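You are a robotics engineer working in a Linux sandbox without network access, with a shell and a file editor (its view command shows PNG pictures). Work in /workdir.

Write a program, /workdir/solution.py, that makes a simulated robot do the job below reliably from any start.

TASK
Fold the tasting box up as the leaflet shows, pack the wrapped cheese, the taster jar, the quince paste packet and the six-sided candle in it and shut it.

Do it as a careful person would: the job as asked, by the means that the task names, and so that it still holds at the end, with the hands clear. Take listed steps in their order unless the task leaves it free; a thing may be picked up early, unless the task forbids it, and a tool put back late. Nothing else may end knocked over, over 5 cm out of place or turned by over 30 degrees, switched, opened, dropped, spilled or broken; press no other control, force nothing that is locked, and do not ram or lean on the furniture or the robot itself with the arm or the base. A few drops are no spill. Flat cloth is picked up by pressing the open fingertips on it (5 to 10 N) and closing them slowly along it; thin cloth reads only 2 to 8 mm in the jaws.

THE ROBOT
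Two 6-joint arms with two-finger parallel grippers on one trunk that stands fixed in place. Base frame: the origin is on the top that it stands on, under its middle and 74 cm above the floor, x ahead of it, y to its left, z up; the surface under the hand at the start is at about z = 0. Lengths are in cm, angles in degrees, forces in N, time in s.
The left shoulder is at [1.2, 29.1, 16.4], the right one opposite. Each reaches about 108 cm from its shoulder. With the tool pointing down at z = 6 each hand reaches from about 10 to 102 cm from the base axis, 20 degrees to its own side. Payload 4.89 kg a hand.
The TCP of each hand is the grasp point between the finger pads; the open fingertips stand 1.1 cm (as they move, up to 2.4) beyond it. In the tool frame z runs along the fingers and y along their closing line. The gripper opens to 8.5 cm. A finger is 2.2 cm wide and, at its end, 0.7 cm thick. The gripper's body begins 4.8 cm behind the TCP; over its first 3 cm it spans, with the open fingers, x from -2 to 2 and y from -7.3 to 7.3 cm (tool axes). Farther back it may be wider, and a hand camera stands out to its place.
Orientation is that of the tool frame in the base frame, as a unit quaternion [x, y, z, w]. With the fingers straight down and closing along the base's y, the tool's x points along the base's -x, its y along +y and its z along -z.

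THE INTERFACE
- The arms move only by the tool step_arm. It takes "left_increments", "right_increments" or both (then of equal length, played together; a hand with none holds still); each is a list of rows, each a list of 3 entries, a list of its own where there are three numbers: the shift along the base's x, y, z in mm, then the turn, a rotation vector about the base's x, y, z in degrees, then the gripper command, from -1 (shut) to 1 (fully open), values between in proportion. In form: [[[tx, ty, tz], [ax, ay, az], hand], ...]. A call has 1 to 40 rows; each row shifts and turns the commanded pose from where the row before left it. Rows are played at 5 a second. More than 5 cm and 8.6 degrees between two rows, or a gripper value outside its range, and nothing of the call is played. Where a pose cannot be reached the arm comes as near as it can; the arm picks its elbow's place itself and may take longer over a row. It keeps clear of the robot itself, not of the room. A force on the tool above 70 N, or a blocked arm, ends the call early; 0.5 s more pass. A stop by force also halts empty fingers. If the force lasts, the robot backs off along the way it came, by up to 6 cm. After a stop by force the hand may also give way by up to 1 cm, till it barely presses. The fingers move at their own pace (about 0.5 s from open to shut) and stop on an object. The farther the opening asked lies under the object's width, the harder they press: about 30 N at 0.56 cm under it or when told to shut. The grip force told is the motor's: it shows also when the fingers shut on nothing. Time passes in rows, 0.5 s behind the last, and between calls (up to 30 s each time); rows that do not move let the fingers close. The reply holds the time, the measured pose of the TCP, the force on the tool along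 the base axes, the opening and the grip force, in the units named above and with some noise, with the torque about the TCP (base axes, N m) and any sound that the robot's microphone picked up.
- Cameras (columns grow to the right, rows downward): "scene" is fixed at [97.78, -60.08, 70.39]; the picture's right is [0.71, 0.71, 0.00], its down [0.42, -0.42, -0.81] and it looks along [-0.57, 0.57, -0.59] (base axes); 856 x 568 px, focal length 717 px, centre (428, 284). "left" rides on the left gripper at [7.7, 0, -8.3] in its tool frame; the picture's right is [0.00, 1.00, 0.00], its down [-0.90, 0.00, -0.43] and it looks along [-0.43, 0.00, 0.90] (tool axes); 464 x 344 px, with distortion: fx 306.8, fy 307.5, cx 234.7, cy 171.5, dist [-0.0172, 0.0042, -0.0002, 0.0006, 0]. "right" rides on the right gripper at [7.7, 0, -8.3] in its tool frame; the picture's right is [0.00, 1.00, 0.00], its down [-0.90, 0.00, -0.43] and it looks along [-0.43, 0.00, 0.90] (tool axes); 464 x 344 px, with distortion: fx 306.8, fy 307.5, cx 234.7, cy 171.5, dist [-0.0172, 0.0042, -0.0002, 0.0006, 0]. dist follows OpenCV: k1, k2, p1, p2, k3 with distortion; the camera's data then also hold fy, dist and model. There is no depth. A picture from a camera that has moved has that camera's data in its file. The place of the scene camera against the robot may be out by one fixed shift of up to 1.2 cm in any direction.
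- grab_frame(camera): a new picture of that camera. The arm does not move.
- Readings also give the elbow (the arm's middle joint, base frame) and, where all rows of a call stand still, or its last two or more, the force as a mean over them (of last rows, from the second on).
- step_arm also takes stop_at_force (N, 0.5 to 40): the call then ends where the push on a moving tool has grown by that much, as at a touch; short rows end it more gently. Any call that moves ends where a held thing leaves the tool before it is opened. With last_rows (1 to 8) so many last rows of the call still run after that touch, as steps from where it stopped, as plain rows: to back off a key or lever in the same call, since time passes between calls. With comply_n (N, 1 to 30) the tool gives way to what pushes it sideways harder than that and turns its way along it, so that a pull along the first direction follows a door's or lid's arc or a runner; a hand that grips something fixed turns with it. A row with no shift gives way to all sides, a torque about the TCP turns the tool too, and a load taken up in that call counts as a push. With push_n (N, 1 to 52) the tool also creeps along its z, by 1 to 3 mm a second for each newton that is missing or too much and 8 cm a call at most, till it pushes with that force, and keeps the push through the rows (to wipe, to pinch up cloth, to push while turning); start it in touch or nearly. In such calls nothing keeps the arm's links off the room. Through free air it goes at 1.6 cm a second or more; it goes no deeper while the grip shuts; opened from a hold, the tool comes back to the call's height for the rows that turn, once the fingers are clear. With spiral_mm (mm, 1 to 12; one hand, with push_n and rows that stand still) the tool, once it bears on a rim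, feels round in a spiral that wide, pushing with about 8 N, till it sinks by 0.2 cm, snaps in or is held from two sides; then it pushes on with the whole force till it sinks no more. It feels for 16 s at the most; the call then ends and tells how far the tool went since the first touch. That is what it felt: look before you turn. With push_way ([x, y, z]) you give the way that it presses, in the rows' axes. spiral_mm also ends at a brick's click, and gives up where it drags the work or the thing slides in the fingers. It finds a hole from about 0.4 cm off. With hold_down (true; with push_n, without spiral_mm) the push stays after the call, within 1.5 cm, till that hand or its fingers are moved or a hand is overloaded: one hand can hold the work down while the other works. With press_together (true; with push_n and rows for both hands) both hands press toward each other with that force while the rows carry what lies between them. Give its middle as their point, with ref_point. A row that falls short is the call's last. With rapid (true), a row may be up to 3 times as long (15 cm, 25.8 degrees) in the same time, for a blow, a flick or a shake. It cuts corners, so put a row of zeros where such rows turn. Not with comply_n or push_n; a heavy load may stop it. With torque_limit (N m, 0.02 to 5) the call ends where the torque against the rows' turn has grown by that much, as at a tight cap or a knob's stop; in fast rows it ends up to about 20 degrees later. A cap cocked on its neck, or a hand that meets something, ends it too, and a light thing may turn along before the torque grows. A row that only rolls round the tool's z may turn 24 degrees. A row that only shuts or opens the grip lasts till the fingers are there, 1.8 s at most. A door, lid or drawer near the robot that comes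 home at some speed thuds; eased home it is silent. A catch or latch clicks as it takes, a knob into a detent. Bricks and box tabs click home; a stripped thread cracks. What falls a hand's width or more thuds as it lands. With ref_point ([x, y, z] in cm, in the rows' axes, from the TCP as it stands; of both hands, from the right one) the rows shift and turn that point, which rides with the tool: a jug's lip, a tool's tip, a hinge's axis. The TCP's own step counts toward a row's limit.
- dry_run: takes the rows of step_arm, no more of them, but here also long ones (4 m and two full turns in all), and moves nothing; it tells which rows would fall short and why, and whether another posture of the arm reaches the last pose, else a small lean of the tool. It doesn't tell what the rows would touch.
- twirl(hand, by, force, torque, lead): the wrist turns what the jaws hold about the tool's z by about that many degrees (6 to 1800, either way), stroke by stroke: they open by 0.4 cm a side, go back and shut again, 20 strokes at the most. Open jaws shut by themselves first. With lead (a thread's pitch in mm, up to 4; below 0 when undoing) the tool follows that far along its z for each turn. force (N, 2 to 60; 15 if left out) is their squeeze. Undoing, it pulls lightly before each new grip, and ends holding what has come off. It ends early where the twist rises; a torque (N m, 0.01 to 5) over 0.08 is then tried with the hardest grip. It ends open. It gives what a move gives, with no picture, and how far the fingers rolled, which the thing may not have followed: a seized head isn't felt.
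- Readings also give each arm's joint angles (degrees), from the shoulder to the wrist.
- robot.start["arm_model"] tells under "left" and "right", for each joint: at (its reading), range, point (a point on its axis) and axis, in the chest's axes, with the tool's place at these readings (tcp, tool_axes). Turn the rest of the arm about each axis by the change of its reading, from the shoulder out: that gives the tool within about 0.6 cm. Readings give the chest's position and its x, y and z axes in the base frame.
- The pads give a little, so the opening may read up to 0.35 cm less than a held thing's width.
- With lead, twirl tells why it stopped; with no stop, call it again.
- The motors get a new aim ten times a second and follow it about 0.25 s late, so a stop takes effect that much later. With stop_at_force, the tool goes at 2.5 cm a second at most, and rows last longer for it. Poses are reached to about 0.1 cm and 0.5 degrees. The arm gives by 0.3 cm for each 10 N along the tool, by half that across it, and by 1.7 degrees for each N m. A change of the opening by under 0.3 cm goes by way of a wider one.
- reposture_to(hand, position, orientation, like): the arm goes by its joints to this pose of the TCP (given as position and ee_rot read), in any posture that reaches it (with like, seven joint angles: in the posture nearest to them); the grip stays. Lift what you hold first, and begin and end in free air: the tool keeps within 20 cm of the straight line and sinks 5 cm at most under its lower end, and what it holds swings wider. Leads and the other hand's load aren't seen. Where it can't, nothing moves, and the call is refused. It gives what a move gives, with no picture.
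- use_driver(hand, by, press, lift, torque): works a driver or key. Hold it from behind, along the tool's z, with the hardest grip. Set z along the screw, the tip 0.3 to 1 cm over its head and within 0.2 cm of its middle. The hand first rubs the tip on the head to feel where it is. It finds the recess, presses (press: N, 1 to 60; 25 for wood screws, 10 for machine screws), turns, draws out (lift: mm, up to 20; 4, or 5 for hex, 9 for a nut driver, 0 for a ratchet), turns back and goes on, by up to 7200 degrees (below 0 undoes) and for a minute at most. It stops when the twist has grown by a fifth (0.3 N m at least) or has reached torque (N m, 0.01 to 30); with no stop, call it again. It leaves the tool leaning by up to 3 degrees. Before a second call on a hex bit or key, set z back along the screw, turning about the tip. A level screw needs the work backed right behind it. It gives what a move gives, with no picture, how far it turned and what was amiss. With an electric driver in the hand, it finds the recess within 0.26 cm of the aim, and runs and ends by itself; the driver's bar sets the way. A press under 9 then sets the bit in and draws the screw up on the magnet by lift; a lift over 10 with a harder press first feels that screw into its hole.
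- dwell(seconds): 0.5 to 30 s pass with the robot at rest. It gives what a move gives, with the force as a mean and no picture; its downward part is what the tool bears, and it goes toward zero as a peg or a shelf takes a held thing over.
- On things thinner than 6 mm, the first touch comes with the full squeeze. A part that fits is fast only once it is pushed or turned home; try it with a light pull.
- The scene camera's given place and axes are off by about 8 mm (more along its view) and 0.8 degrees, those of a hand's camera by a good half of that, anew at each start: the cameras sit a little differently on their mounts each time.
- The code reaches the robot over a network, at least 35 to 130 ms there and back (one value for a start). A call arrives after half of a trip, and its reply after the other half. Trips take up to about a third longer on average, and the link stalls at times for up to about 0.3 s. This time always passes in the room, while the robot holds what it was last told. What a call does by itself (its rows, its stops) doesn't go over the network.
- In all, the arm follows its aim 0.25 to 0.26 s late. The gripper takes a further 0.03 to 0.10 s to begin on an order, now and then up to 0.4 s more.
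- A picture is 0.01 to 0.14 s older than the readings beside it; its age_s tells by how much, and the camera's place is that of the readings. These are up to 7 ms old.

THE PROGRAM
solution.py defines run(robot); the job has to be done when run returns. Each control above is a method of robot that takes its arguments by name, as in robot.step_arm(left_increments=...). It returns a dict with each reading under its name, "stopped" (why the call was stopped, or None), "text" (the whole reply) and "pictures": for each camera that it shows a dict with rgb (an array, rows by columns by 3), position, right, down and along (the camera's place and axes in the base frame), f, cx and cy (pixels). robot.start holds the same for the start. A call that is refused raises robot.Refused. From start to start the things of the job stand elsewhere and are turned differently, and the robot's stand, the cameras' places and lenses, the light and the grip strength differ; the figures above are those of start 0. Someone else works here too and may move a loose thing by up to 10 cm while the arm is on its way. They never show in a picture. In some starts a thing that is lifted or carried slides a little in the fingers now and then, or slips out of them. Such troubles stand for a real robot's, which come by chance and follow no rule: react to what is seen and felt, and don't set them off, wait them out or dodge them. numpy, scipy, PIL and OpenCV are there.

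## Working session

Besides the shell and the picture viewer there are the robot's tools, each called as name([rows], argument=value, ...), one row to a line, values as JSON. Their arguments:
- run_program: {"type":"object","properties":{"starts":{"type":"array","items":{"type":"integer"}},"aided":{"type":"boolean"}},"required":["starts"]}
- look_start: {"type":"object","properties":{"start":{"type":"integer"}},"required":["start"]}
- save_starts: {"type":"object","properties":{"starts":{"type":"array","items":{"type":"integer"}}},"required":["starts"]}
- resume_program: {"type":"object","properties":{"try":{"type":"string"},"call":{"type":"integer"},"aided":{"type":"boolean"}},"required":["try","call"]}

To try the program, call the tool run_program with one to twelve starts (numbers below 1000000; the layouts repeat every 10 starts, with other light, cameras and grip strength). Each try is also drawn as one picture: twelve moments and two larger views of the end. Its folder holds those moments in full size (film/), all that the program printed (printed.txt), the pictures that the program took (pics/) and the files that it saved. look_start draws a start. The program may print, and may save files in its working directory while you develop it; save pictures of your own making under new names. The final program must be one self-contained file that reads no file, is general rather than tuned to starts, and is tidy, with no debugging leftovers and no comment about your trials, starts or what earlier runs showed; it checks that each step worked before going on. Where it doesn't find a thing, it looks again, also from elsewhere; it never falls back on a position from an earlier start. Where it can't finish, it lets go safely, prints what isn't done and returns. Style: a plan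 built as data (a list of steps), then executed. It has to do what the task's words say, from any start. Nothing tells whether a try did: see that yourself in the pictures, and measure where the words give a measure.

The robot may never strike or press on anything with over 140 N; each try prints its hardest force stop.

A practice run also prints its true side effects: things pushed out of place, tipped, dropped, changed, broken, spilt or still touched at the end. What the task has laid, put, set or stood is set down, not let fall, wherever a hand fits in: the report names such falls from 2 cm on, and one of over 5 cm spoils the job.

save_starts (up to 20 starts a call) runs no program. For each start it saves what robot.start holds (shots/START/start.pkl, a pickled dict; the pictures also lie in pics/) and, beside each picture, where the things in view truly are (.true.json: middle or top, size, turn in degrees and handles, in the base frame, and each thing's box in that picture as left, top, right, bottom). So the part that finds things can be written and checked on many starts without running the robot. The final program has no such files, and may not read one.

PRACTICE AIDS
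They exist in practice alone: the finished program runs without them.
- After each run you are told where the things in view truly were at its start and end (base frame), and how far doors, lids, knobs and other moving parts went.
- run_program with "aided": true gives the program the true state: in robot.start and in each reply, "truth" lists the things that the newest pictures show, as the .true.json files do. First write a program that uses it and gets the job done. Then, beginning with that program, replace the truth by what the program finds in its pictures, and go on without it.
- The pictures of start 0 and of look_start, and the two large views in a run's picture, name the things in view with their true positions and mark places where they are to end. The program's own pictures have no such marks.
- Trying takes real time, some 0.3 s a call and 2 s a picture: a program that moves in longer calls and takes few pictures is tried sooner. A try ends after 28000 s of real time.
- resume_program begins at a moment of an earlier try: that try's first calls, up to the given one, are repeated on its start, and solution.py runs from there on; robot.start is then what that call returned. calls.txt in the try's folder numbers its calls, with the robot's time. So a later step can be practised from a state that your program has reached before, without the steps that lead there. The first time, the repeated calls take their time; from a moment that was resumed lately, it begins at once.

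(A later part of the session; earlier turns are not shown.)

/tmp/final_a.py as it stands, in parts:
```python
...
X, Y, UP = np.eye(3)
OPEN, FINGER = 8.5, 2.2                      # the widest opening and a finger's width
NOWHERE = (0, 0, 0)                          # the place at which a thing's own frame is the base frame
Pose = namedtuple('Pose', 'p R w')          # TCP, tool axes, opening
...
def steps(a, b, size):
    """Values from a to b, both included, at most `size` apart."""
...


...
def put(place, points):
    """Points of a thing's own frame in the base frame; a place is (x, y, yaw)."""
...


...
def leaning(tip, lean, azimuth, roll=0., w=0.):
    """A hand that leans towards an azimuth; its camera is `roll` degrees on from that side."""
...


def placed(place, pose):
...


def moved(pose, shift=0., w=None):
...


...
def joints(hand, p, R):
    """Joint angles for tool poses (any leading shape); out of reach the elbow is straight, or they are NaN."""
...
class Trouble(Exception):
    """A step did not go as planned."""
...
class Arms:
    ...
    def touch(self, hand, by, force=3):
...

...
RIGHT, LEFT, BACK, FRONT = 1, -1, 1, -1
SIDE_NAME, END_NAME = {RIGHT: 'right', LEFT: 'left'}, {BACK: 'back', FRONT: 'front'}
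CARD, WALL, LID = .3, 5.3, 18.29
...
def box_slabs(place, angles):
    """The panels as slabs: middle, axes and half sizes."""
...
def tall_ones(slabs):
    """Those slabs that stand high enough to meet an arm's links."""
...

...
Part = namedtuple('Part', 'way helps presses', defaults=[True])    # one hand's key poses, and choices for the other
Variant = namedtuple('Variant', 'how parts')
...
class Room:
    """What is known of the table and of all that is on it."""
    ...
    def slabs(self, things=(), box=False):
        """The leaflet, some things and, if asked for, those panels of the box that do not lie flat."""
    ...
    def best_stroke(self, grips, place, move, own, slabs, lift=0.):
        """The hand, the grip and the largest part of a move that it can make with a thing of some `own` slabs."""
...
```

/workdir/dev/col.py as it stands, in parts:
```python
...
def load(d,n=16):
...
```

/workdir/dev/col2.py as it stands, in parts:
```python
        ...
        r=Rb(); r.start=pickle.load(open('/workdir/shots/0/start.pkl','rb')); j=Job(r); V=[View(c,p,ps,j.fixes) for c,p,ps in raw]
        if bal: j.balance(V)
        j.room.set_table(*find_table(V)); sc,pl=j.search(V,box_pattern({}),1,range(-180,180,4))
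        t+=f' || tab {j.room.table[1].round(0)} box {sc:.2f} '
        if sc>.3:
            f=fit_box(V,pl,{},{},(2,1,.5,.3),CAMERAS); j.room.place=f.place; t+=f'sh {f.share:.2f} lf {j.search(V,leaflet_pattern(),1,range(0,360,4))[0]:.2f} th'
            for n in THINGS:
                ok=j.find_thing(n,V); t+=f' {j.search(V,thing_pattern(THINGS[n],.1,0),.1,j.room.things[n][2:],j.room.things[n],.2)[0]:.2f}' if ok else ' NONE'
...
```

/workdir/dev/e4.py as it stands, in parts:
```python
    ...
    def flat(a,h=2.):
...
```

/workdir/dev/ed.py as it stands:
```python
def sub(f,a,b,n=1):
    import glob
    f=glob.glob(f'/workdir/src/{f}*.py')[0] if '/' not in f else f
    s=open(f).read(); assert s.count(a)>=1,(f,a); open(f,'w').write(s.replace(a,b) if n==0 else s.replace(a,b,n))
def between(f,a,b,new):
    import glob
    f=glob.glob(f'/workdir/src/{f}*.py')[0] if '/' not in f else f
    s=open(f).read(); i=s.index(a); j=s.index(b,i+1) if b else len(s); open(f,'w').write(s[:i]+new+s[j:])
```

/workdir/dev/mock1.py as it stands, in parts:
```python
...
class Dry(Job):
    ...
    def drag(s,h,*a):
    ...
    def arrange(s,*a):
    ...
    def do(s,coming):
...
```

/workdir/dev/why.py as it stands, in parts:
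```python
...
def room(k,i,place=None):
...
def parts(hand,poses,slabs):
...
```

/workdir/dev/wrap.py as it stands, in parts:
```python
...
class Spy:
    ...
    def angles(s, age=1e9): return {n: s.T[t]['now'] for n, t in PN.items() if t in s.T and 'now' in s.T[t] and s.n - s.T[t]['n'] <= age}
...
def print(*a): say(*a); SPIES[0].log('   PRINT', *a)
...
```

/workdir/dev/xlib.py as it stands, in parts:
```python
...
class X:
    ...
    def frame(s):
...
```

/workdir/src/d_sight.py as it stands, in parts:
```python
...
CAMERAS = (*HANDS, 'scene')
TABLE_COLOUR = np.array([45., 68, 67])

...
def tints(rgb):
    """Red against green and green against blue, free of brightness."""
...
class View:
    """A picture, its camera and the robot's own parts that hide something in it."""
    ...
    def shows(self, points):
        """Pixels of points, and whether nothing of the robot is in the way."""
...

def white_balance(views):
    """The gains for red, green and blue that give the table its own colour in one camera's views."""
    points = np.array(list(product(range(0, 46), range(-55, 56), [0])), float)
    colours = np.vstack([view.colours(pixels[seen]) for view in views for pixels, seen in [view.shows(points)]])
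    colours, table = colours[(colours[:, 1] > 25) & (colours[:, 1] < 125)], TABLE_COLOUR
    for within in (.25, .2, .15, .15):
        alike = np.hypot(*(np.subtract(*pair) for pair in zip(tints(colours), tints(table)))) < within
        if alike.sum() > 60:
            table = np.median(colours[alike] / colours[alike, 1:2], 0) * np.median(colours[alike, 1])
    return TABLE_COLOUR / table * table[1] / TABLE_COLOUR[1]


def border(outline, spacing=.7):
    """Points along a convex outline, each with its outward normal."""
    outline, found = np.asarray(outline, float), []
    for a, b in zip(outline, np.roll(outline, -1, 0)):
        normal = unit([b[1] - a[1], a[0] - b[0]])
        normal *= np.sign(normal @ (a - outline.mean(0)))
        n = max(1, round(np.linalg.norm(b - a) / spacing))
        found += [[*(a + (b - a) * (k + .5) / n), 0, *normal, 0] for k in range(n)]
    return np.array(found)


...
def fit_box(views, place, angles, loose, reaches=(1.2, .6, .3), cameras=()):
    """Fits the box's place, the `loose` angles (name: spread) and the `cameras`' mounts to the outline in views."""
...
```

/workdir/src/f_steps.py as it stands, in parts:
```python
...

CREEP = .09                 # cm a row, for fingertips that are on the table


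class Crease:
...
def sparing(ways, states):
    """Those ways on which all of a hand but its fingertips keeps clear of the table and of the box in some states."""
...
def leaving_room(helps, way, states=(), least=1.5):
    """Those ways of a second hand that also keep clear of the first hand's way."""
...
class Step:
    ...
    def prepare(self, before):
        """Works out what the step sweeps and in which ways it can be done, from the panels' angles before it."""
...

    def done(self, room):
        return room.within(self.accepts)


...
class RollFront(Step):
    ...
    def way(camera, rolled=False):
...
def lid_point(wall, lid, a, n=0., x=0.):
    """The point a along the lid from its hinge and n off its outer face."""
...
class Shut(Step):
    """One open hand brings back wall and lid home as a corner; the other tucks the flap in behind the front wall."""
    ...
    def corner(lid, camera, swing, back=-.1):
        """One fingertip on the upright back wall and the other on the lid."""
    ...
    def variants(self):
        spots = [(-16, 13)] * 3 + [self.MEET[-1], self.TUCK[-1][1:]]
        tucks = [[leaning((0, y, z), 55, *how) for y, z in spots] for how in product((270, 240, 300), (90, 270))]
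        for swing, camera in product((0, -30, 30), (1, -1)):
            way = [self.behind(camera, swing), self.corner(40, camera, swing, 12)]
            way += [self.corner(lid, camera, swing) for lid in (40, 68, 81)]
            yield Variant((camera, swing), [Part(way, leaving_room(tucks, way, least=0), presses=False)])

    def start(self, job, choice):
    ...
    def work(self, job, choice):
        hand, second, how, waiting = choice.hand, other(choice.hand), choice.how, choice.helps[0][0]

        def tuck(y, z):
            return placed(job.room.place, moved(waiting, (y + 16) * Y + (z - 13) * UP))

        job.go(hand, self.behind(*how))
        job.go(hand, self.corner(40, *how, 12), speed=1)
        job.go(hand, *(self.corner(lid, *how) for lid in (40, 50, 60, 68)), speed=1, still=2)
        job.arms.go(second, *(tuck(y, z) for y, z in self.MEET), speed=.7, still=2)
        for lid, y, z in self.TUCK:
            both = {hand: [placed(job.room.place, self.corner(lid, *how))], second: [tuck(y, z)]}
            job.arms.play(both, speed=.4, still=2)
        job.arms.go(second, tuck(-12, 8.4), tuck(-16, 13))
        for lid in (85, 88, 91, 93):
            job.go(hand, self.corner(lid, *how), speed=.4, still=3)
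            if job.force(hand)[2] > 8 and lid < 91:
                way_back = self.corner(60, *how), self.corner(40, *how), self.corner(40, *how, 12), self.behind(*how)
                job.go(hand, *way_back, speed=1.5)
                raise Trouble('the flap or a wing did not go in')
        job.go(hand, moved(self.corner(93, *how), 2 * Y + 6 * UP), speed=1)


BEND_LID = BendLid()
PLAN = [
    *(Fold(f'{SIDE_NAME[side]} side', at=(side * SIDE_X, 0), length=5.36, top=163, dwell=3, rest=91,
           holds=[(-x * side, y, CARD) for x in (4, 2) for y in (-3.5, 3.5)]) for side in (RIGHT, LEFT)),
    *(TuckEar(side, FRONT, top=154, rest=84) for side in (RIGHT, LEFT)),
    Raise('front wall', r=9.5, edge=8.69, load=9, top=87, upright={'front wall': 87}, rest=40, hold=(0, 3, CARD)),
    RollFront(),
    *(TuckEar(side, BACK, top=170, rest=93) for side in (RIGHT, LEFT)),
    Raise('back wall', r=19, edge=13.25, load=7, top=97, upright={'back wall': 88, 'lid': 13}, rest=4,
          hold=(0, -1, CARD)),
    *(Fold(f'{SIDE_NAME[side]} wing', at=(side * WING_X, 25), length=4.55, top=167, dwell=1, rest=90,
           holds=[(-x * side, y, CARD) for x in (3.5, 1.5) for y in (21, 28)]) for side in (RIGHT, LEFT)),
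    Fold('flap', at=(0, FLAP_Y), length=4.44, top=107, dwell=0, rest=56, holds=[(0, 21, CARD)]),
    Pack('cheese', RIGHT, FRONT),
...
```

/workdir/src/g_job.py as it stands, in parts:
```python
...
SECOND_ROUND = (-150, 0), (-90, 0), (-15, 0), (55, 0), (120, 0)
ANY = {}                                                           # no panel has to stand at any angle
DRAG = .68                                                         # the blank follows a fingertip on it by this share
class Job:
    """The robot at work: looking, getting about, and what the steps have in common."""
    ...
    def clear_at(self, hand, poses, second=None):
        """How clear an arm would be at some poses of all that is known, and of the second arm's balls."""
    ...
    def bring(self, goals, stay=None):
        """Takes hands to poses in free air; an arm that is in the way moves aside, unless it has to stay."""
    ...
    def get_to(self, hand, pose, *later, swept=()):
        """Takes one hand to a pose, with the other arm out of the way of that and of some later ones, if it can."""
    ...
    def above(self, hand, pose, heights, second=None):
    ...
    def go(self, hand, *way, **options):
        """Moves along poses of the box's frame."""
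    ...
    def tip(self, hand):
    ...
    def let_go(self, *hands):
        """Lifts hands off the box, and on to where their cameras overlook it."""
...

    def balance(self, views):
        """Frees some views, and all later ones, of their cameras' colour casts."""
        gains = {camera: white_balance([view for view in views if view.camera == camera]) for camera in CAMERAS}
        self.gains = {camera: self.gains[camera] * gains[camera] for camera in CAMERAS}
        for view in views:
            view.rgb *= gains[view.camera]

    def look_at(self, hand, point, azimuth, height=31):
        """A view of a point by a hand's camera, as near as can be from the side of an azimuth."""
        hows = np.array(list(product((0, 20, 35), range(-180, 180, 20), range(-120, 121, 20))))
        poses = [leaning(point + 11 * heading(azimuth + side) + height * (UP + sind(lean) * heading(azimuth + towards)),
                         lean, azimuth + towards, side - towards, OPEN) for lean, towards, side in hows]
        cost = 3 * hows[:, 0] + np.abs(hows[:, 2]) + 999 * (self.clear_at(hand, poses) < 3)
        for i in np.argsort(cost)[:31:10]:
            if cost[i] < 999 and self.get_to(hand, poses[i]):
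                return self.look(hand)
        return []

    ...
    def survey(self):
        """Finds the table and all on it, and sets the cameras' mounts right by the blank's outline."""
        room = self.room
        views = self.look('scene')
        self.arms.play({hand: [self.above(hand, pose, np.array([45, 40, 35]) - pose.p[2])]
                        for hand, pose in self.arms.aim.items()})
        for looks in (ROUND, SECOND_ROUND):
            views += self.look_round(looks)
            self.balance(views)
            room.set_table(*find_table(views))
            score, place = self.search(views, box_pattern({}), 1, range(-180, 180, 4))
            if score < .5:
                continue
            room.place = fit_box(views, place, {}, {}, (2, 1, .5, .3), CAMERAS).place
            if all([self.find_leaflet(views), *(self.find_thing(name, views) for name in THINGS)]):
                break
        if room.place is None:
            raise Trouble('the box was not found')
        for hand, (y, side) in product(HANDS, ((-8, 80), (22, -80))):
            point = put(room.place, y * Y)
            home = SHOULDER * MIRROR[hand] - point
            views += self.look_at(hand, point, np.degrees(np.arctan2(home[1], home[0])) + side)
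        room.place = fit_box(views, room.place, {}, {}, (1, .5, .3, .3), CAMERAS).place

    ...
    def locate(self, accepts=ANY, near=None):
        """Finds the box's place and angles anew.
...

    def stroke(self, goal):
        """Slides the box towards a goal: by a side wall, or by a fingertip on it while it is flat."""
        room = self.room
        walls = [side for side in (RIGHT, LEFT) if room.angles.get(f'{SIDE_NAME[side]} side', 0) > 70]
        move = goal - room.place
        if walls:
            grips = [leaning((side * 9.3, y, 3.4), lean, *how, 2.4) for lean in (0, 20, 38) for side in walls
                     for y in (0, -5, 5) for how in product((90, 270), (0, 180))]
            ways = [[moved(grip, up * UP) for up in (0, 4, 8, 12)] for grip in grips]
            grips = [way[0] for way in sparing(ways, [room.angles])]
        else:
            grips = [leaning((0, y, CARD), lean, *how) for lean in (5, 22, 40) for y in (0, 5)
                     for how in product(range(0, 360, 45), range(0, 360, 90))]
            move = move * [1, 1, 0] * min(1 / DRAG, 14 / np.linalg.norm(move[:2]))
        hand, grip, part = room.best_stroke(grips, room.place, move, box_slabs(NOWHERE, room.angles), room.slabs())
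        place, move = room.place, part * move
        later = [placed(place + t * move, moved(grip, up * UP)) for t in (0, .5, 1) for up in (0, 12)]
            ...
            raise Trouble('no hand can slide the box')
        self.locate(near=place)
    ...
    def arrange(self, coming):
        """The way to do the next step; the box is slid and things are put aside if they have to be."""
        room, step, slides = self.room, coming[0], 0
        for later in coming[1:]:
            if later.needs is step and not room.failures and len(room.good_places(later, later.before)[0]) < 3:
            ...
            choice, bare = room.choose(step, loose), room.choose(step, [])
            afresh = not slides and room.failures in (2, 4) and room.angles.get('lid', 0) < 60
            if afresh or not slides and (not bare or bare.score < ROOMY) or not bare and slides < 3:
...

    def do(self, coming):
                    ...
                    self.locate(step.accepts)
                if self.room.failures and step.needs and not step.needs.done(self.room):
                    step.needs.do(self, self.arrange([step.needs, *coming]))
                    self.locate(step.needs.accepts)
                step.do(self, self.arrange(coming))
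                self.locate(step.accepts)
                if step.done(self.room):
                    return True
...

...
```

```bash
cd /workdir && sed -i '1s/.*/exec(open("\/workdir\/dev\/col.py").read().split("\\nif __name__")[0])/' dev/col2.py && (timeout 500 python3 dev/col2.py 0 > /tmp/c0.txt 2>&1 & timeout 500 python3 dev/col2.py 1 > /tmp/c1.txt 2>&1; wait); cat /tmp/c0.txt /tmp/c1.txt
```

```text
 108 || tab [37. 66.] box 0.77 sh 0.89 lf 0.59 th 0.62 NONE 0.72 0.75 || tab [37. 66.] box 0.78 sh 0.87 lf 0.53 th 0.62 0.66 0.77 0.80 [0.23 0.36] [0.26 0.39] [0.28 0.35]
 106 || tab [36. 68.] box 0.88 sh 0.75 lf 0.56 th 0.77 0.91 0.72 0.88 || tab [36. 67.] box 0.85 sh 0.74 lf 0.37 th 0.77 0.89 0.73 0.72 [0.26 0.37] [0.28 0.42] [0.3  0.42]
 104 || tab [35. 66.] box 0.86 sh 0.77 lf 0.51 th 0.68 0.92 0.83 0.75 || tab [36. 66.] box 0.85 sh 0.77 lf 0.48 th 0.68 0.91 0.80 0.79 [0.22 0.32] [0.23 0.41] [0.22 0.31]
 102 || tab [36. 66.] box 0.85 sh 0.76 lf 0.57 th 0.93 0.94 0.71 0.78 || tab [36. 66.] box 0.84 sh 0.76 lf 0.46 th 0.93 0.92 0.71 0.69 [0.24 0.35] [0.27 0.41] [0.26 0.4 ]
 100 || tab [35. 65.] box 0.91 sh 0.69 lf 0.59 th 0.93 0.86 0.81 0.79 || tab [35. 65.] box 0.91 sh 0.68 lf 0.54 th 0.93 0.86 0.79 0.84 [0.27 0.37] [0.22 0.38] [0.27 0.38]
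  38 || tab [36. 65.] box 0.82 sh 0.89 lf 0.59 th 0.78 0.77 0.69 0.73 || tab [36. 65.] box 0.82 sh 0.88 lf 0.53 th 0.77 0.77 0.68 0.76 [0.24 0.37] [0.26 0.39] [0.28 0.39]
  30 || tab [35. 65.] box 0.92 sh 0.73 lf 0.67 th 0.88 0.90 0.75 0.84 || tab [35. 65.] box 0.92 sh 0.68 lf 0.56 th 0.87 0.88 0.78 0.82 [0.26 0.36] [0.23 0.38] [0.26 0.39]
  36 || tab [36. 65.] box 0.88 sh 0.73 lf 0.53 th 0.76 0.96 0.78 0.86 || tab [35. 65.] box 0.86 sh 0.73 lf 0.45 th 0.75 0.96 0.76 0.86 [0.24 0.36] [0.24 0.41] [0.25 0.42]
  34 || tab [37. 66.] box 0.85 sh 0.81 lf 0.49 th 0.82 0.95 0.79 0.69 || tab [37. 66.] box 0.84 sh 0.81 lf 0.45 th 0.81 0.94 0.77 0.73 [0.21 0.32] [0.25 0.41] [0.24 0.33]
  32 || tab [36. 66.] box 0.88 sh 0.76 lf 0.62 th 0.85 0.94 0.62 0.86 || tab [36. 65.] box 0.87 sh 0.75 lf 0.46 th 0.84 0.92 0.57 0.79 [0.25 0.35] [0.26 0.41] [0.27 0.42]
 109 || tab [87. 68.] box 0.40 sh 0.43 lf 0.54 th 0.98 NONE 0.68 NONE || tab [35. 65.] box 0.91 sh 0.76 lf 0.58 th 0.97 0.71 0.80 0.59 [0.26 0.36] [0.25 0.37] [0.26 0.36]
 107 || tab [37. 66.] box 0.91 sh 0.74 lf 0.64 th 0.83 0.94 0.74 0.66 || tab [36. 65.] box 0.90 sh 0.74 lf 0.45 th 0.81 0.92 0.78 0.64 [0.26 0.37] [0.28 0.4 ] [0.31 0.38]
 105 || tab [35. 64.] box 0.89 sh 0.84 lf 0.72 th 0.75 0.82 0.72 0.87 || tab [35. 64.] box 0.88 sh 0.83 lf 0.53 th 0.79 0.79 0.70 0.89 [0.27 0.35] [0.21 0.37] [0.22 0.36]
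 103 || tab [36. 65.] box 0.88 sh 0.66 lf 0.57 th 0.89 0.94 0.72 0.70 || tab [35. 65.] box 0.86 sh 0.66 lf 0.43 th 0.89 0.93 0.71 0.67 [0.26 0.4 ] [0.27 0.42] [0.28 0.39]
 101 || tab [35. 66.] box 0.88 sh 0.71 lf 0.66 th 0.94 0.90 0.75 0.76 || tab [35. 65.] box 0.88 sh 0.68 lf 0.57 th 0.94 0.89 0.74 0.81 [0.25 0.38] [0.21 0.37] [0.22 0.38]
  39 || tab [34. 65.] box 0.93 sh 0.78 lf 0.70 th 0.98 0.71 0.73 0.63 || tab [34. 65.] box 0.93 sh 0.75 lf 0.56 th 0.97 0.71 0.75 0.63 [0.27 0.36] [0.22 0.37] [0.26 0.36]
  35 || tab [36. 66.] box 0.89 sh 0.84 lf 0.65 th 0.78 0.84 0.74 0.84 || tab [36. 65.] box 0.90 sh 0.84 lf 0.62 th 0.80 0.83 0.72 0.87 [0.25 0.34] [0.21 0.37] [0.24 0.36]
  31 || tab [35. 65.] box 0.87 sh 0.75 lf 0.66 th 0.95 0.81 0.73 0.81 || tab [35. 64.] box 0.87 sh 0.69 lf 0.49 th 0.94 0.80 0.74 0.79 [0.29 0.39] [0.24 0.39] [0.26 0.39]
  37 || tab [36. 65.] box 0.90 sh 0.75 lf 0.59 th 0.79 0.91 0.76 0.65 || tab [36. 65.] box 0.90 sh 0.74 lf 0.45 th 0.78 0.90 0.77 0.63 [0.26 0.36] [0.25 0.39] [0.26 0.37]
  33 || tab [37. 66.] box 0.89 sh 0.66 lf 0.54 th 0.87 0.94 0.72 0.68 || tab [36. 66.] box 0.87 sh 0.66 lf 0.46 th 0.86 0.91 0.71 0.66 [0.26 0.4 ] [0.27 0.41] [0.3  0.44]
   5 || tab [35. 65.] box 0.56 sh 0.08 lf 0.38 th 0.80 0.78 NONE NONE || tab [35. 65.] box 0.54 sh 0.08 lf 0.38 th 0.79 0.79 NONE NONE [0.27 0.38] [0.2  0.32] [0.25 0.37]
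```

```bash
cd /workdir && python3 - <<'E'
exec(open('/workdir/dev/ed.py').read())
between('d_',"def white_balance(views):","def border(outline",'''def white_balance(views, points, colour):
    """The gains for red, green and blue that give a colour to those of some points that come near it in the views."""
    colours = np.vstack([view.colours(pixels[seen]) for view in views for pixels, seen in [view.shows(points)]])
    colours, found = colours[(colours[:, 1] > .4 * colour[1]) & (colours[:, 1] < 1.8 * colour[1])], colour
    for within in (.25, .2, .15, .15):
        alike = np.hypot(*(a - b for a, b in zip(tints(colours), tints(found)))) < within
        if alike.sum() > 60:
            found = np.median(colours[alike] / colours[alike, 1:2], 0) * np.median(colours[alike, 1])
    return colour / found * found[1] / colour[1]


''')
sub('d_',"TABLE_COLOUR = np.array([45., 68, 67])","TABLE_COLOUR, CARD_COLOUR = np.array([[43, 68, 69.5], [150, 120.5, 83.5]])")
between('g_',"    def balance(self, views):","    def look_at(",'''    def balance(self, views, points, colour):
        """Frees some views, and all later ones, of their cameras' casts by points most of which have a colour."""
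        for camera in CAMERAS:
            own = [view for view in views if view.camera == camera]
            gains = white_balance(own, points, colour)
            self.gains[camera] = self.gains[camera] * gains
            for view in own:
                view.rgb *= gains

''')
sub('g_',"""            self.balance(views)
""","""            self.balance(views, IN_FRONT, TABLE_COLOUR)
""")
sub('g_',"""            room.place = fit_box(views, place, {}, {}, (2, 1, .5, .3), CAMERAS).place
""","""            self.balance(views, put(place, ON_BLANK), CARD_COLOUR)
            room.place = fit_box(views, place, {}, {}, (2, 1, .5, .3), CAMERAS).place
""")
sub('g_',"""ANY = {} ""","""IN_FRONT = np.array(list(product(range(46), range(-55, 56), [0.])))            # points that are mostly bare table
ON_BLANK = np.array(list(product(range(-11, 12), range(-12, 33), [CARD])))
ANY = {} """)
s=open('dev/col2.py').read()
s=s.replace("if bal: j.balance(V)","j.balance(V,IN_FRONT,TABLE_COLOUR)").replace("        if sc>.3:\n","        if sc>.3:\n            if bal: j.balance(V,put(pl,ON_BLANK),CARD_COLOUR)\n").replace("        if bal:\n            I=","        if bal:\n            t+=' g%.0f'%np.median(np.vstack([v.colours(px[ok]) for v in V for px,ok in [v.shows(put(P,ON_BLANK))]])[:,1])\n            I=")
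open('dev/col2.py','w').write(s)
E
(timeout 500 python3 dev/col2.py 0 > /tmp/c0.txt 2>&1 & timeout 500 python3 dev/col2.py 1 > /tmp/c1.txt 2>&1; wait); cat /tmp/c0.txt /tmp/c1.txt
```

```text
 108 || tab [37. 66.] box 0.77 sh 0.89 lf 0.65 th 0.62 NONE 0.76 0.81 || tab [37. 66.] box 0.77 sh 0.89 lf 0.65 th 0.62 0.66 0.77 0.80 g94 [0.21 0.34] [0.21 0.35] [0.2  0.33]
 106 || tab [36. 67.] box 0.87 sh 0.75 lf 0.48 th 0.77 0.91 0.73 0.84 || tab [36. 67.] box 0.87 sh 0.75 lf 0.54 th 0.77 0.91 0.74 0.85 g96 [0.21 0.34] [0.21 0.34] [0.21 0.34]
 104 || tab [36. 66.] box 0.86 sh 0.78 lf 0.53 th 0.69 0.91 0.79 0.80 || tab [36. 66.] box 0.86 sh 0.78 lf 0.51 th 0.68 0.92 0.83 0.76 g102 [0.21 0.34] [0.2  0.34] [0.2  0.33]
 102 || tab [36. 66.] box 0.85 sh 0.76 lf 0.59 th 0.93 0.94 0.71 0.78 || tab [36. 66.] box 0.85 sh 0.76 lf 0.62 th 0.93 0.94 0.71 0.79 g100 [0.21 0.34] [0.2  0.34] [0.21 0.34]
 100 || tab [35. 65.] box 0.91 sh 0.72 lf 0.64 th 0.93 0.87 0.78 0.85 || tab [35. 65.] box 0.91 sh 0.72 lf 0.65 th 0.93 0.87 0.79 0.82 g111 [0.21 0.35] [0.21 0.34] [0.21 0.34]
  38 || tab [36. 65.] box 0.82 sh 0.90 lf 0.61 th 0.78 0.77 0.67 0.78 || tab [36. 65.] box 0.82 sh 0.90 lf 0.62 th 0.78 0.77 0.68 0.77 g83 [0.21 0.34] [0.21 0.34] [0.21 0.34]
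  30 || tab [35. 65.] box 0.92 sh 0.72 lf 0.66 th 0.88 0.90 0.77 0.84 || tab [35. 65.] box 0.92 sh 0.71 lf 0.65 th 0.88 0.89 0.78 0.80 g117 [0.21 0.35] [0.21 0.34] [0.21 0.34]
  36 || tab [36. 65.] box 0.88 sh 0.73 lf 0.56 th 0.76 0.97 0.75 0.92 || tab [36. 65.] box 0.88 sh 0.73 lf 0.58 th 0.76 0.97 0.78 0.88 g103 [0.2  0.34] [0.21 0.34] [0.21 0.34]
  34 || tab [37. 66.] box 0.85 sh 0.81 lf 0.51 th 0.83 0.95 0.76 0.76 || tab [37. 66.] box 0.85 sh 0.81 lf 0.50 th 0.81 0.95 0.78 0.72 g96 [0.21 0.34] [0.21 0.34] [0.21 0.34]
  32 || tab [36. 65.] box 0.88 sh 0.76 lf 0.58 th 0.85 0.93 0.62 0.86 || tab [36. 65.] box 0.88 sh 0.76 lf 0.61 th 0.85 0.93 0.64 0.84 g96 [0.21 0.34] [0.21 0.35] [0.21 0.34]
 109 || tab [35. 65.] box 0.93 sh 0.77 lf 0.69 th 0.97 0.71 0.79 0.62 || tab [35. 65.] box 0.93 sh 0.77 lf 0.69 th 0.97 0.71 0.78 0.64 g111 [0.21 0.35] [0.21 0.34] [0.21 0.34]
 107 || tab [36. 65.] box 0.91 sh 0.74 lf 0.60 th 0.82 0.94 0.77 0.66 || tab [36. 65.] box 0.91 sh 0.74 lf 0.66 th 0.83 0.94 0.77 0.65 g100 [0.21 0.34] [0.21 0.34] [0.21 0.34]
 105 || tab [35. 64.] box 0.89 sh 0.84 lf 0.70 th 0.78 0.82 0.69 0.92 || tab [35. 64.] box 0.89 sh 0.84 lf 0.70 th 0.76 0.80 0.73 0.85 g104 [0.21 0.34] [0.21 0.34] [0.21 0.33]
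 103 || tab [36. 65.] box 0.87 sh 0.66 lf 0.56 th 0.89 0.94 0.72 0.71 || tab [36. 65.] box 0.87 sh 0.66 lf 0.61 th 0.89 0.94 0.72 0.68 g106 [0.21 0.34] [0.21 0.34] [0.21 0.34]
 101 || tab [36. 66.] box 0.89 sh 0.74 lf 0.63 th 0.94 0.91 0.73 0.80 || tab [36. 66.] box 0.89 sh 0.71 lf 0.60 th 0.94 0.89 0.76 0.74 g115 [0.21 0.35] [0.21 0.35] [0.21 0.34]
  39 || tab [34. 65.] box 0.93 sh 0.77 lf 0.67 th 0.98 0.71 0.74 0.62 || tab [34. 65.] box 0.93 sh 0.76 lf 0.66 th 0.98 0.71 0.75 0.61 g107 [0.21 0.35] [0.21 0.34] [0.2  0.34]
  35 || tab [36. 66.] box 0.90 sh 0.85 lf 0.73 th 0.79 0.85 0.71 0.89 || tab [36. 66.] box 0.90 sh 0.84 lf 0.69 th 0.79 0.84 0.73 0.86 g102 [0.21 0.34] [0.21 0.34] [0.21 0.34]
  31 || tab [35. 65.] box 0.87 sh 0.72 lf 0.59 th 0.95 0.81 0.73 0.83 || tab [35. 65.] box 0.87 sh 0.74 lf 0.64 th 0.95 0.81 0.74 0.80 g104 [0.21 0.34] [0.21 0.34] [0.21 0.34]
  37 || tab [36. 65.] box 0.90 sh 0.74 lf 0.59 th 0.79 0.91 0.76 0.64 || tab [36. 65.] box 0.90 sh 0.74 lf 0.60 th 0.79 0.91 0.77 0.64 g104 [0.21 0.34] [0.2  0.34] [0.21 0.34]
  33 || tab [36. 66.] box 0.89 sh 0.66 lf 0.55 th 0.89 0.93 0.71 0.71 || tab [36. 66.] box 0.89 sh 0.66 lf 0.58 th 0.89 0.94 0.71 0.69 g105 [0.21 0.34] [0.21 0.34] [0.21 0.33]
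   5 || tab [35. 65.] box 0.56 sh 0.09 lf 0.50 th 0.80 0.80 NONE NONE || tab [35. 65.] box 0.56 sh 0.09 lf 0.53 th 0.80 0.80 NONE NONE g65 [0.2  0.33] [0.12 0.26] [0.2  0.32]
```

```bash
cd /workdir && sed -i 's/\[150, 120.5, 83.5\]/[128.5, 103, 71]/' src/d_sight.py && grep -n "def lid_point" -A8 src/*.py; grep -n "def leaning" -A10 src/*.py; grep -n "^OUTER\|^ROOT\|^LINKS\|^BERTH\|^RADII\|^HAND\b\|^FINGERS" -A1 src/a*.py; grep -n "def balls" -A32 src/a*.py; cat > dev/e40.py <<'E'
exec(open("/workdir/dev/col.py").read().split("\nif __name__")[0])
d='/workdir/runs/058_start108'
def pose_of(n,cam):
    p=json.load(open(f'{d}/pics/{n}_{cam}.json')); A=np.column_stack([p[k] for k in ('right','down','along')]); C=np.column_stack([[0,1,0],[-.9036,0,-.4286],[-.4286,0,.9036]])
    Rr=Rotation.from_matrix(A@C.T).as_matrix(); p['rgb']=cv2.imread(f'{d}/pics/{n}_{cam}.png')[...,::-1]; return p,Pose(np.array(p['position'])-Rr@[7.7,0,-8.3],Rr,0.)
ang={}
for s in PLAN: s.prepare(ang); ang=s.after
(pl,L),(pr,Rp)=pose_of(717,'left'),pose_of(718,'right'); fixes={c:np.zeros(6) for c in CAMERAS}
V=[View('left',pl,{'left':moved(L,w=OPEN),'right':Rp},fixes),View('right',pr,{'left':L,'right':Rp},fixes)]
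f=fit_box(V,np.array([33.4,40.5,-4]),ang,{'lid':8,'back wall':5},(2,1.2,.6,.3)); print(f.place,f.angles['lid'],f.angles['back wall'],f.share)
P=f.place; L0=pose_of(695,'left')[1]; room=Room(); room.place=P
for v in PLAN[-1].options:
    w=placed(P,v.parts[0].way[0]); print(v.how,(L0.p-w.p).round(1),np.linalg.norm(L0.R-w.R).round(2),room.clear_at('left',[placed(P,Shut.corner(l,*v.how)) for l in (40,68,81,85,88,91,93)],room.slabs())[1].round(1), joints('left',*placed(P,Shut.corner(91,*v.how))[:2]).round(0))
E
python3 dev/e40.py
```

```text
src/f_steps.py:328:def lid_point(wall, lid, a, n=0., x=0.):
src/f_steps.py-329-    """The point a along the lid from its hinge and n off its outer face."""
src/f_steps.py-330-    both = wall + lid
src/f_steps.py-331-    return np.array([x, BACK_Y + WALL * cosd(wall) + a * cosd(both) + n * sind(both),
src/f_steps.py-332-                     CARD / 2 + WALL * sind(wall) + a * sind(both) - n * cosd(both)])
src/f_steps.py-333-
src/f_steps.py-334-
src/f_steps.py-335-class BendLid(Step):
src/f_steps.py-336-    """Lifts the lid from under its flap and bends it far forward; the other hand keeps the box from sliding."""
src/a_geometry.py:108:def leaning(tip, lean, azimuth, roll=0., w=0.):
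src/a_geometry.py-109-    """A hand that leans towards an azimuth; its camera is `roll` degrees on from that side."""
src/a_geometry.py-110-    along = -UP * cosd(lean) - heading(azimuth) * sind(lean)
src/a_geometry.py-111-    return tip_pose(tip, along, cosd(roll) * heading(azimuth) + sind(roll) * heading(azimuth + 90), w)
src/a_geometry.py-112-
src/a_geometry.py-113-
src/a_geometry.py-114-def placed(place, pose):
src/a_geometry.py-115-    return Pose(put(place, pose.p), turn(place[2]) @ pose.R, pose.w)
src/a_geometry.py-116-
src/a_geometry.py-117-
src/a_geometry.py-118-def moved(pose, shift=0., w=None):
175:RADII = np.array(LINK_RADII + list(GRIPPER[:, 3]) + [1.9, 1.6, 1.1, 1.1] * 2)
176-# The controller keeps a wider berth round the links than their size asks for.
177:BERTH = RADII + np.pad([0, .5, 1, 1.3, 1, 1, 1.3, 2, 3, 4, .5, 1.5, 4.2] + [.5] * 7 + [2, 1.5, 1.5, .5, .3], (0, 18))
178:ROOT, OUTER, LINKS, HAND = slice(0, 8), slice(20, None), slice(0, len(LINK_RADII)), slice(len(LINK_RADII), None)
179:FINGERS = np.isin(np.arange(len(RADII)), len(RADII) - np.array([1, 2, 5, 6]))
180-
190:def balls(hand, q, w):
191-    """Middles of the arm's balls for joint angles (..., 6) and openings (...)."""
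192-    n, elbow, wrist, u, z, x = skeleton(q)
193-    top = SHOULDER + 0 * n
194-    links = ([top - 11 * UP, top + UP, top - 8 * n, top - 15.5 * n]
195-             + [top + (elbow - top) * t - 13.8 * n for t in np.arange(1, 7) / 7]
196-             + [elbow - d * n for d in (2, 8, 14.5)]
197-             + [elbow + (wrist - elbow) * t - .7 * n for t in np.arange(1, 8) / 8]
198-             + [wrist - d * n for d in (-1.5, 3.5, 8.5)]
199-             + [wrist - OFFSET * n + d * u for d in (-1.5, 2.5, 6.5)])
200-    tcp = wrist - OFFSET * n + WRIST * u + REACH * z
201-    return np.concatenate([np.stack(links, -2), hand_balls(tcp, x, z, w)], -2) * MIRROR[hand]
202-
203-
204-def arm_balls(hand, poses):
205-    """The balls of an arm in each of some poses."""
206-    p, R, w = map(np.array, zip(*poses))
207-    return balls(hand, joints(hand, p, R), w)
208-
209-
210-def gap(a, ra, b, rb):
211-    """The least distance between two sets of balls."""
212-    d2 = dot(a, a)[..., :, None] + dot(b, b)[..., None, :] - 2 * a @ np.swapaxes(b, -1, -2)
213-    return (np.sqrt(np.maximum(d2, 0)) - ra[:, None] - rb).min((-1, -2))
214-
215-
216-def apart(a, b):
217-    """How far the balls of two arms are from where the controller stops them."""
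218-    return gap(a, BERTH, b, BERTH) + .5
219-
220-
221-MAST = np.array([[0, 0, 2.5, 6.2], [5, 0, 10.5, 3.8], [0, 0, 10.5, 4], [-6, 0, 10.5, 3.8]]
222-                + [[-.2 * (z - 13), 0, z, 3.2] for z in range(15, 90, 5)])
[36.15 40.37 -7.81] 91.93498557947524 88.93945985172216 0.4050632911392405
(1, 0) [ 2.  -0.   4.3] 0.74 [-9.4 -0.4  3.7  4.9  5.8  6.3  6.1] [-40. -11. 145. 126.  82. 132.]
(-1, 0) [ 2.  -0.   4.3] 2.83 [-9.4 -0.4  3.7  4.9  5.8  6.3  6.1] [-40. -11. 145. 126.  82. -48.]
(1, -30) [ 1.4 -0.3  4.1] 1.42 [-10.1  -2.4   1.4   2.6   3.5   4.4   5. ] [-26.   7. 126. 102.  98. 145.]
(-1, -30) [ 1.4 -0.3  4.1] 2.83 [-10.1  -2.4   1.4   2.6   3.5   4.4   5. ] [-26.   7. 126. 102.  98. -35.]
(1, 30) [ 2.5 -0.4  4.1] 0.01 [-7.   1.3  1.  -0.2 -1.1 -2.1 -2.8] [-66. -34. 163. 127.  58. 108.]
(-1, 30) [ 2.5 -0.4  4.1] 2.83 [-7.   1.3  1.  -0.2 -1.1 -2.1 -2.8] [-66. -34. 163. 127.  58. -72.]
```

```bash
cd /workdir && python3 - <<'E'
exec(open('/workdir/dev/ed.py').read())
sub('f_',"spots = [(-16, 13)] * 3 + [self.MEET[-1], self.TUCK[-1][1:]]","spots = [(-16, 13)] * 3 + [self.MEET[-1], self.TUCK[-1][1:], (-16, 13)]")
sub('f_',"""for lid in (40, 68, 81)]
            yield Variant((camera, swing), [Part(way, leaving_room(tucks, way, least=0), presses=False)])
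""","""for lid in (40, 68, 81, 93)]
            yield Variant((camera, swing), [Part(way, leaving_room(tucks, way[:-1], least=0), presses=False)])
""")
sub('f_',"""        job.go(hand, moved(self.corner(93, *how), 2 * Y + 6 * UP), speed=1)
""","""        job.go(hand, moved(self.corner(93, *how), 2 * Y + 6 * UP), speed=1)

    def finish(self, job):
        \"\"\"A lid that is down already only has to be pressed home.\"\"\"
        if not self.done(job.room):
            return False
        spot = lid_point(88, 93, 13, CARD / 2)
        hand, grip, _ = job.approach([leaning(spot, *how) for how in FINGERTIP_WAYS], NOWHERE, 'press the lid')
        job.in_touch.add(hand)
        job.go(hand, moved(grip, 3.5 * UP))
        job.arms.touch(hand, -3.5 * UP, 8)
        if job.tip(hand)[2] > spot[2] + .6:
            raise Trouble('the lid does not go home')
        job.let_go(hand)
        return True
""")
sub('f_',"""    def done(self, room):
        return room.within(self.accepts)
""","""    def finish(self, job):
        \"\"\"Finishes what a failed try has nearly done, if the step has a way to; tells whether it did.\"\"\"
        return False

    def done(self, room):
        return room.within(self.accepts)
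""")
sub('f_',"""CREEP = .09                 # cm a row, for fingertips that are on the table
""","""CREEP = .09                 # cm a row, for fingertips that are on the table
FINGERTIP_WAYS = list(product((5, 22, 40), range(0, 360, 45), range(0, 360, 90)))       # lean, azimuth and roll
""")
between('g_',"    def stroke(self, goal):","        if walls:\n            self.drag(",'''    def approach(self, grips, move, purpose):
        """Brings a hand over the one of some grips on the box that is best for a move.

        Gives the hand, the grip and as much of the move as it can make.
        """
        room, place = self.room, self.room.place
        hand, grip, part = room.best_stroke(grips, place, move, box_slabs(NOWHERE, room.angles), room.slabs())
        move = part * move
        later = [placed(place + t * move, moved(grip, up * UP)) for t in (0, .5, 1) for up in (0, 12)]
        swept = tall_ones(slab for t in steps(0, 1, .1) for slab in box_slabs(place + t * move, room.angles))
        if not part or not self.get_to(hand, self.above(hand, placed(place, grip), (14, 10, 7)), *later, swept=swept):
            raise Trouble(f'no hand can {purpose}')
        self.locate(near=place)
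        self.bring({hand: placed(room.place, moved(grip, 7 * UP))})
        return hand, grip, move

    def stroke(self, goal):
        """Slides the box towards a goal: by a side wall, or by a fingertip on it while it is flat."""
        room = self.room
        walls = [side for side in (RIGHT, LEFT) if room.angles.get(f'{SIDE_NAME[side]} side', 0) > 70]
        move = goal - room.place
        if walls:
            grips = [leaning((side * 9.3, y, 3.4), lean, *how, 2.4) for lean in (0, 20, 38) for side in walls
                     for y in (0, -5, 5) for how in product((90, 270), (0, 180))]
            ways = [[moved(grip, up * UP) for up in (0, 4, 8, 12)] for grip in grips]
            grips = [way[0] for way in sparing(ways, [room.angles])]
        else:
            grips = [leaning((0, y, CARD), lean, *how) for lean in (5, 22, 40) for y in (0, 5)
                     for how in product(range(0, 360, 45), range(0, 360, 90))]
            move = move * [1, 1, 0] * min(1 / DRAG, 14 / np.linalg.norm(move[:2]))
        hand, grip, move = self.approach(grips, move, 'slide the box')
''')
sub('g_',"""            grips = [leaning((0, y, CARD), lean, *how) for lean in (5, 22, 40) for y in (0, 5)
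                     for how in product(range(0, 360, 45), range(0, 360, 90))]
""","""            grips = [leaning((0, y, CARD), *how) for how in FINGERTIP_WAYS for y in (0, 5)]
""")
sub('g_',"""        room, step, slides = self.room, coming[0], 0
""","""        room, step = self.room, coming[0]
        slides = 0 if room.angles.get('lid', 0) < 60 else 3            # a lid that is down covers the side walls
""")
sub('g_',"afresh = not slides and room.failures in (2, 4) and room.angles.get('lid', 0) < 60","afresh = not slides and room.failures in (2, 4)")
sub('g_',"""                if self.room.failures and step.needs and not step.needs.done(self.room):
                    step.needs.do(self, self.arrange([step.needs, *coming]))
                    self.locate(step.needs.accepts)
                step.do(self, self.arrange(coming))
""","""                if self.room.failures and step.needs and not step.needs.done(self.room):
                    step.needs.do(self, self.arrange([step.needs, *coming]))
                    self.locate(step.needs.accepts)
                if not (self.room.failures and step.finish(self)):
                    step.do(self, self.arrange(coming))
""")
E
grep -n "^NOWHERE" src/*.py; grep -n "def steps" -A5 src/*.py; cat dev/mocks.sh; cat dev/mock1.py | head -120; cat dev/ms.py
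```

```text
src/a_geometry.py:23:NOWHERE = (0, 0, 0)                          # the place at which a thing's own frame is the base frame
src/a_geometry.py:61:def steps(a, b, size):
src/a_geometry.py-62-    """Values from a to b, both included, at most `size` apart."""
src/a_geometry.py-63-    return np.linspace(a, b, max(1, int(np.ceil(abs(b - a) / size))) + 1)
src/a_geometry.py-64-
src/a_geometry.py-65-
src/a_geometry.py-66-def best_index(values):
#!/bin/bash
# mocks.sh K...: two at a time -> /tmp/mock_K.txt
cd /workdir; echo "$@" | tr ' ' '\n' | xargs -P2 -I{} sh -c 'V=1 python3 dev/mock1.py {} > /tmp/mock_{}.txt 2>&1'
"""Kinematic dry run of src/*.py with an oracle in place of the cameras."""
import sys,pickle,json,glob,time,os
os.environ['OMP_NUM_THREADS']=os.environ['OPENBLAS_NUM_THREADS']='1'
exec(compile(''.join(open(f).read() for f in sorted(glob.glob('/workdir/src/*.py'))),'/tmp/all.py','exec'))
open('/tmp/all.py','w').write(''.join(open(f).read() for f in sorted(glob.glob('/workdir/src/*.py'))))
np.set_printoptions(precision=1,suppress=True,linewidth=200)
L=pickle.load(open('/workdir/dev/layouts.pkl','rb'))
for k,c in {0:(17.7,1.6,88),1:(16.2,-2.5,92),9:(17.9,1.4,89),2:(-16,8,90),3:(-26,14,90),4:(-21,11,90),6:(-21,14,90),7:(-21,13,90)}.items(): L[k]['leaflet']=np.array(c,float)
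for k in (5,8): L[k]['leaflet']=np.array([*put(L[k]['leaflet'],[0,9.65,0])[:2],L[k]['leaflet'][2]])
L[6]['leaflet']=np.array([-17.4,9.3,95])
def jitter(k):
    g=np.random.default_rng(k); b=L[k%10]; s=np.array([g.uniform(-4,4),g.uniform(-9,9),0])
    for _ in range(5000):
        d=dict(table=(b['table'][0]+s,b['table'][1]),leaflet=b['leaflet']+s+g.uniform(-1,1,3)*[2,4,6],place=b['place']+s+g.uniform(-1,1,3)*[3,5,14],things={})
        r=Room(); r.set_table(*d['table']); r.leaflet=d['leaflet']; F=Footprint(outlines([{}])); C=r.fixed_circles()
        if F.gaps(d['place'][None],C[3:]).min()<1 or Footprint([LEAFLET_FOOT]).gaps(d['leaflet'][None],FEET).min()<-1 or r.inside(put(d['place'],[(x,y,0) for x in(-7,7) for y in(-15,30)])).min()<0: 
            if _%50==49: s*=.8
            continue
        for n,p in b['things'].items():
            for _ in range(300):
                q=p+s+g.uniform(-1,1,3)*[10,8,180]; c=np.array([[*q[:2],3.5]]); O=np.vstack([C,r.thing_circles(r.things)])
                if r.inside(c)[0]>3 and F.gaps(d['place'][None],c).min()>.5 and (np.linalg.norm(O[:,:2]-q[:2],axis=1)-O[:,2]).min()>5: r.things[n]=q; break
        if len(r.things)==4: d['things']=r.things; return d
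class Mock:
    class Refused(Exception): pass
    def __init__(s,k):
        s.start=pickle.load(open(f'/workdir/shots/{k%10}/start.pkl','rb')); s.s={a:b for a,b in s.start.items() if a!='pictures'}; s.s['text']=''; s.s['left_grasp_force']=s.s['right_grasp_force']=0; s.job=None; s.worst={}; s.calls=0
    def step_arm(s,**kw):
        s.s=dict(s.s,stopped=None,text=''); n=set(); s.calls+=1; P={}
        for h in HANDS:
            rows=kw.get(h+'_increments'); P[h]=[]
            if rows is None: continue
            n.add(len(rows)); json.dumps(rows); total=np.zeros(3)
            if 'stop_at_force' in kw and kw['stop_at_force']<5.5: rows=rows[:max(1,len(rows)*55//100)]; s.s['stopped']=f'row {len(rows)} as much as was asked'
            for d,a,g in rows:
                assert np.linalg.norm(d)<=50 and np.linalg.norm(a)<=8.6 and -1<=g<=1,(d,a,g)
                total+=d
                s.s[h+'_position']=list(np.array(s.s[h+'_position'])+np.array(d)/10); r=Rotation.from_rotvec(a,degrees=True)*Rotation.from_quat(s.s[h+'_ee_rot']); s.s[h+'_ee_rot']=list(r.as_quat()); s.s[h+'_grip_width']=4.25*(g+1)
                P[h].append(Pose(np.array(s.s[h+'_position']),r.as_matrix(),4.25*(g+1)))
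        assert len(n)==1 and 1<=max(n)<=40; s.s['clock']+=.2*max(n)+.65
        if 'push_n' in kw:
            s.s['text']='heard: click'
            for h in HANDS: s.s[h+'_ft_force']=list(-np.array(kw['push_way'])*kw['push_n'])
        B={}
        for h in HANDS:
            p=P[h] or [Pose(np.array(s.s[h+'_position']),Rotation.from_quat(s.s[h+'_ee_rot']).as_matrix(),s.s[h+'_grip_width'])]
            r=Room(); r.fence=(-99,99); B[h],c=r.clear_at(h,p,leaflet_slabs(s.leaflet))
            if P[h]: s.note('room '+h,c.min())
            if P[h] and c.min()<0 and os.environ.get('DBG'):
                import inspect; q=joints(h,*p[c.argmin()][:2]); b=B[h][c.argmin()]; g=slab_gap(b,leaflet_slabs(s.leaflet))-RADII
                print('DBG',h,c.min().round(1),[f'{f.function}:{f.lineno}' for f in inspect.stack(0)[2:6]],p[c.argmin()].p,q,'leaf',g[2:].argmin()+2,g[2:].min().round(1),'table',(b[:,2]-RADII)[2:-8].min().round(1))
        s.note('arms',apart(B['left'],B['right']).min()+.5)
        return s.s
    def note(s,what,v):
        if not v>.3 and v<s.worst.get(what,9): s.worst[what]=round(float(v),1)
in_sight=lambda *a:True
class Stop(BaseException): pass
class Dry(Job):
    def look(s,*c): return []
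    def survey(s):
        s.arms.play({hand: [s.above(hand, moved(s.arms.aim[hand], -s.arms.aim[hand].p[2] * UP), (45, 40, 35))] for hand in HANDS})
        s.look_round()
        r=s.room; d=L[s.k]; r.set_table(*d['table']); r.place,r.things=d['place'].copy(),dict(d['things']); r.set_leaflet(d['leaflet'])
        for hand, (y, side) in product(HANDS, ((-8, 80), (22, -80))):
            point = put(r.place, y * Y); home = SHOULDER * MIRROR[hand] - point
            s.look_at(hand, point, np.degrees(np.arctan2(home[1], home[0])) + side)
    def travel(s,hand,goal):
        t=time.time(); ok=Job.travel(s,hand,goal)
        if not ok and os.environ.get('V'): print('       no route',hand,joints(hand,*s.arms.pose(hand)[:2]),joints(hand,*goal[:2]),'other',joints(other(hand),*s.arms.pose(other(hand))[:2]),s.arms.pose(other(hand)).p,s.arms.pose(hand).p,s.clear_at(hand,[s.arms.pose(hand)],s.balls_of(other(hand))),'->',goal.p,s.clear_at(hand,[goal]),s.clear_at(hand,[goal],s.balls_of(other(hand))),round(time.time()-t,1))
        return ok
    def retreat(s):
        s.nt=getattr(s,'nt',0)+1
        if s.nt>int(os.environ.get('NT',5)): raise Stop()
        Job.retreat(s)
    def measure(s,*a): return True
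    def find_thing(s,*a): return True
    def bear_on(s,hand,pose,inward,load): s.go(hand,pose); return .4
    def feel_table(s,h,p): s.go(h,p); return 0.
    def force(s,h): return np.array([6*np.sign(s.tip(h)[0]),0,0])
    def drag(s,h,*a):
        w=s.arms.width; s.arms.width=lambda h:.3; a[-1]==10 and print('HIGH'); Job.drag(s,h,*a); s.arms.width=w
    def find_leaflet(s,v): return True
    def move_leaflet(s,g):
        a=s.room.leaflet; s.robot.leaflet=np.array([300,0,0.]); Job.move_leaflet(s,g); s.robot.leaflet=s.room.leaflet; print('     leaflet',a,'->',s.room.leaflet)
    def set_down(s,h,p,g): s.arms.go(h,placed(p,g)); return True
    def check_held(s,*a): pass
    def stroke(s,goal):
        a=s.room.place; Job.stroke(s,goal); print('     stroke',a,'->',s.room.place,'goal',goal)
    def park(s,name,*a):
        b=s.room.things[name]; Job.park(s,name,*a); print('     park',name,b,'->',s.room.things[name])
    def arrange(s,*a):
        c=Job.arrange(s,*a); s.c=c; return c
    def do(s,coming):
        t=time.time(); s.n=0; ok=Job.do(s,coming); print(f'  {coming[0].name[:26]:26} {s.c.hand} {s.c.score:.1f} t={s.arms.last["clock"]:.0f} cpu {time.time()-t:.0f}',s.robot.worst or '',flush=True); s.robot.worst={}; return ok
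if __name__=='__main__':
    t=time.time(); angles={}
    for step in PLAN: step.prepare(angles); angles=step.after
    print('prepare',round(time.time()-t,1),[[len(p.helps or ()) for v in s.options for p in v.parts] for s in PLAN])
    for k in map(int,sys.argv[1:]):
        if k>9: L[k]=jitter(k)
        print('==',k); r=Mock(k); r.leaflet=L[k]['leaflet']; j=Dry(r); j.k=k; j.survey(); print('survey',round(r.s['clock']),r.worst); r.worst={}; coming=list(PLAN)
        try:
            while coming and j.do(coming): del coming[0]
            j.put_leaflet_back()
        except (Trouble,Stop,Exception) as e: print('TROUBLE',repr(e), '' if isinstance(e,(Trouble,Stop)) else __import__('traceback').format_exc()[-400:])
        pickle.dump((vars(j.room),len(PLAN)-len(coming)),open(f'/tmp/fail_{k}.pkl','wb'))
        print('left',len(coming),'calls',r.calls)
"""ms.py K...: one line per mock log"""
import sys,re,os
for k in sys.argv[1:]:
    if not os.path.exists(f'/tmp/mock_{k}.txt'): continue
    out=[]; nr=0; t='?'
    for l in open(f'/tmp/mock_{k}.txt'):
        m=re.match(r'  (\S.{25}) (left|right) ([\d.]+) t=(\d+) cpu (\d+) ?(.*)',l)
        if m: out.append(f"{m[2][0].upper()}"+(m[3] if float(m[3])<2 else '')+(f"(cpu{m[5]})" if int(m[5])>25 else '')+m[6]); t=m[4]
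        elif 'no route' in l: nr+=1
        elif l.startswith(('prepare','==','survey')): out.append(l[l.find('{'):].strip() if l.startswith('survey') and '{}' not in l else '')
        elif l.strip().startswith('stroke'): out.append('s')
        elif l.strip().startswith('park'): out.append('p')
        elif l.strip().startswith('leaflet'): out.append('LF')
        else: out.append('<'+re.sub(r'\s+',' ',l.strip())[:100]+'>')
    print(k,' '.join(filter(None,out)),'t',t,'noroute',nr)
```

```bash
cd /workdir && sed -i "s/for how in FINGERTIP_WAYS\], NOWHERE, 'press the lid')/for how in FINGERTIP_WAYS], np.zeros(3), 'press the lid')/" src/f_steps.py && awk 'length>120{print FILENAME": "FNR}' src/*.py; cat > /tmp/force.py <<'E'
_go = Job.go
def _forced(s, hand, *way, **o):
    f = inspect.stack(0)[1]
    if f.function == 'work' and isinstance(f.frame.f_locals.get('self'), Shut) and f.frame.f_locals.get('lid') == 91 and not s.room.failures:
        raise Trouble('FORCED')
    return _go(s, hand, *way, **o)
Job.go = _forced
E
timeout 560 bash -c 'NT=0 bash dev/mocks.sh 8 1 0 9 5 2'; python3 dev/ms.py 8 1 0 9 5 2
```

```text
8 LF s s L L s L L L s L R R s R R R R p L L p L L R s L LF <left 0 calls 385> t 1064 noroute 3
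1 p s s L R s L1.8 s R R R L s L L L s R L LF p L R R LF p L L s L LF <left 0 calls 416> t 1113 noroute 1
0 R L R s R R s R1.7 s R L s R s L R1.5 R R L R L R s R <left 0 calls 349> t 945 noroute 1
9 R L R s R R p R s R L p s L R L L R R L L s R(cpu46) s R <left 0 calls 361> t 992 noroute 2
5 R L R R R R1.9 p s R L s L R L R L L L L s R(cpu33) s R1.6 <left 0 calls 340> t 893 noroute 3
2 L s R R R L L L R s L L L L p R R R R L s L <left 0 calls 331> t 902 noroute 2
```

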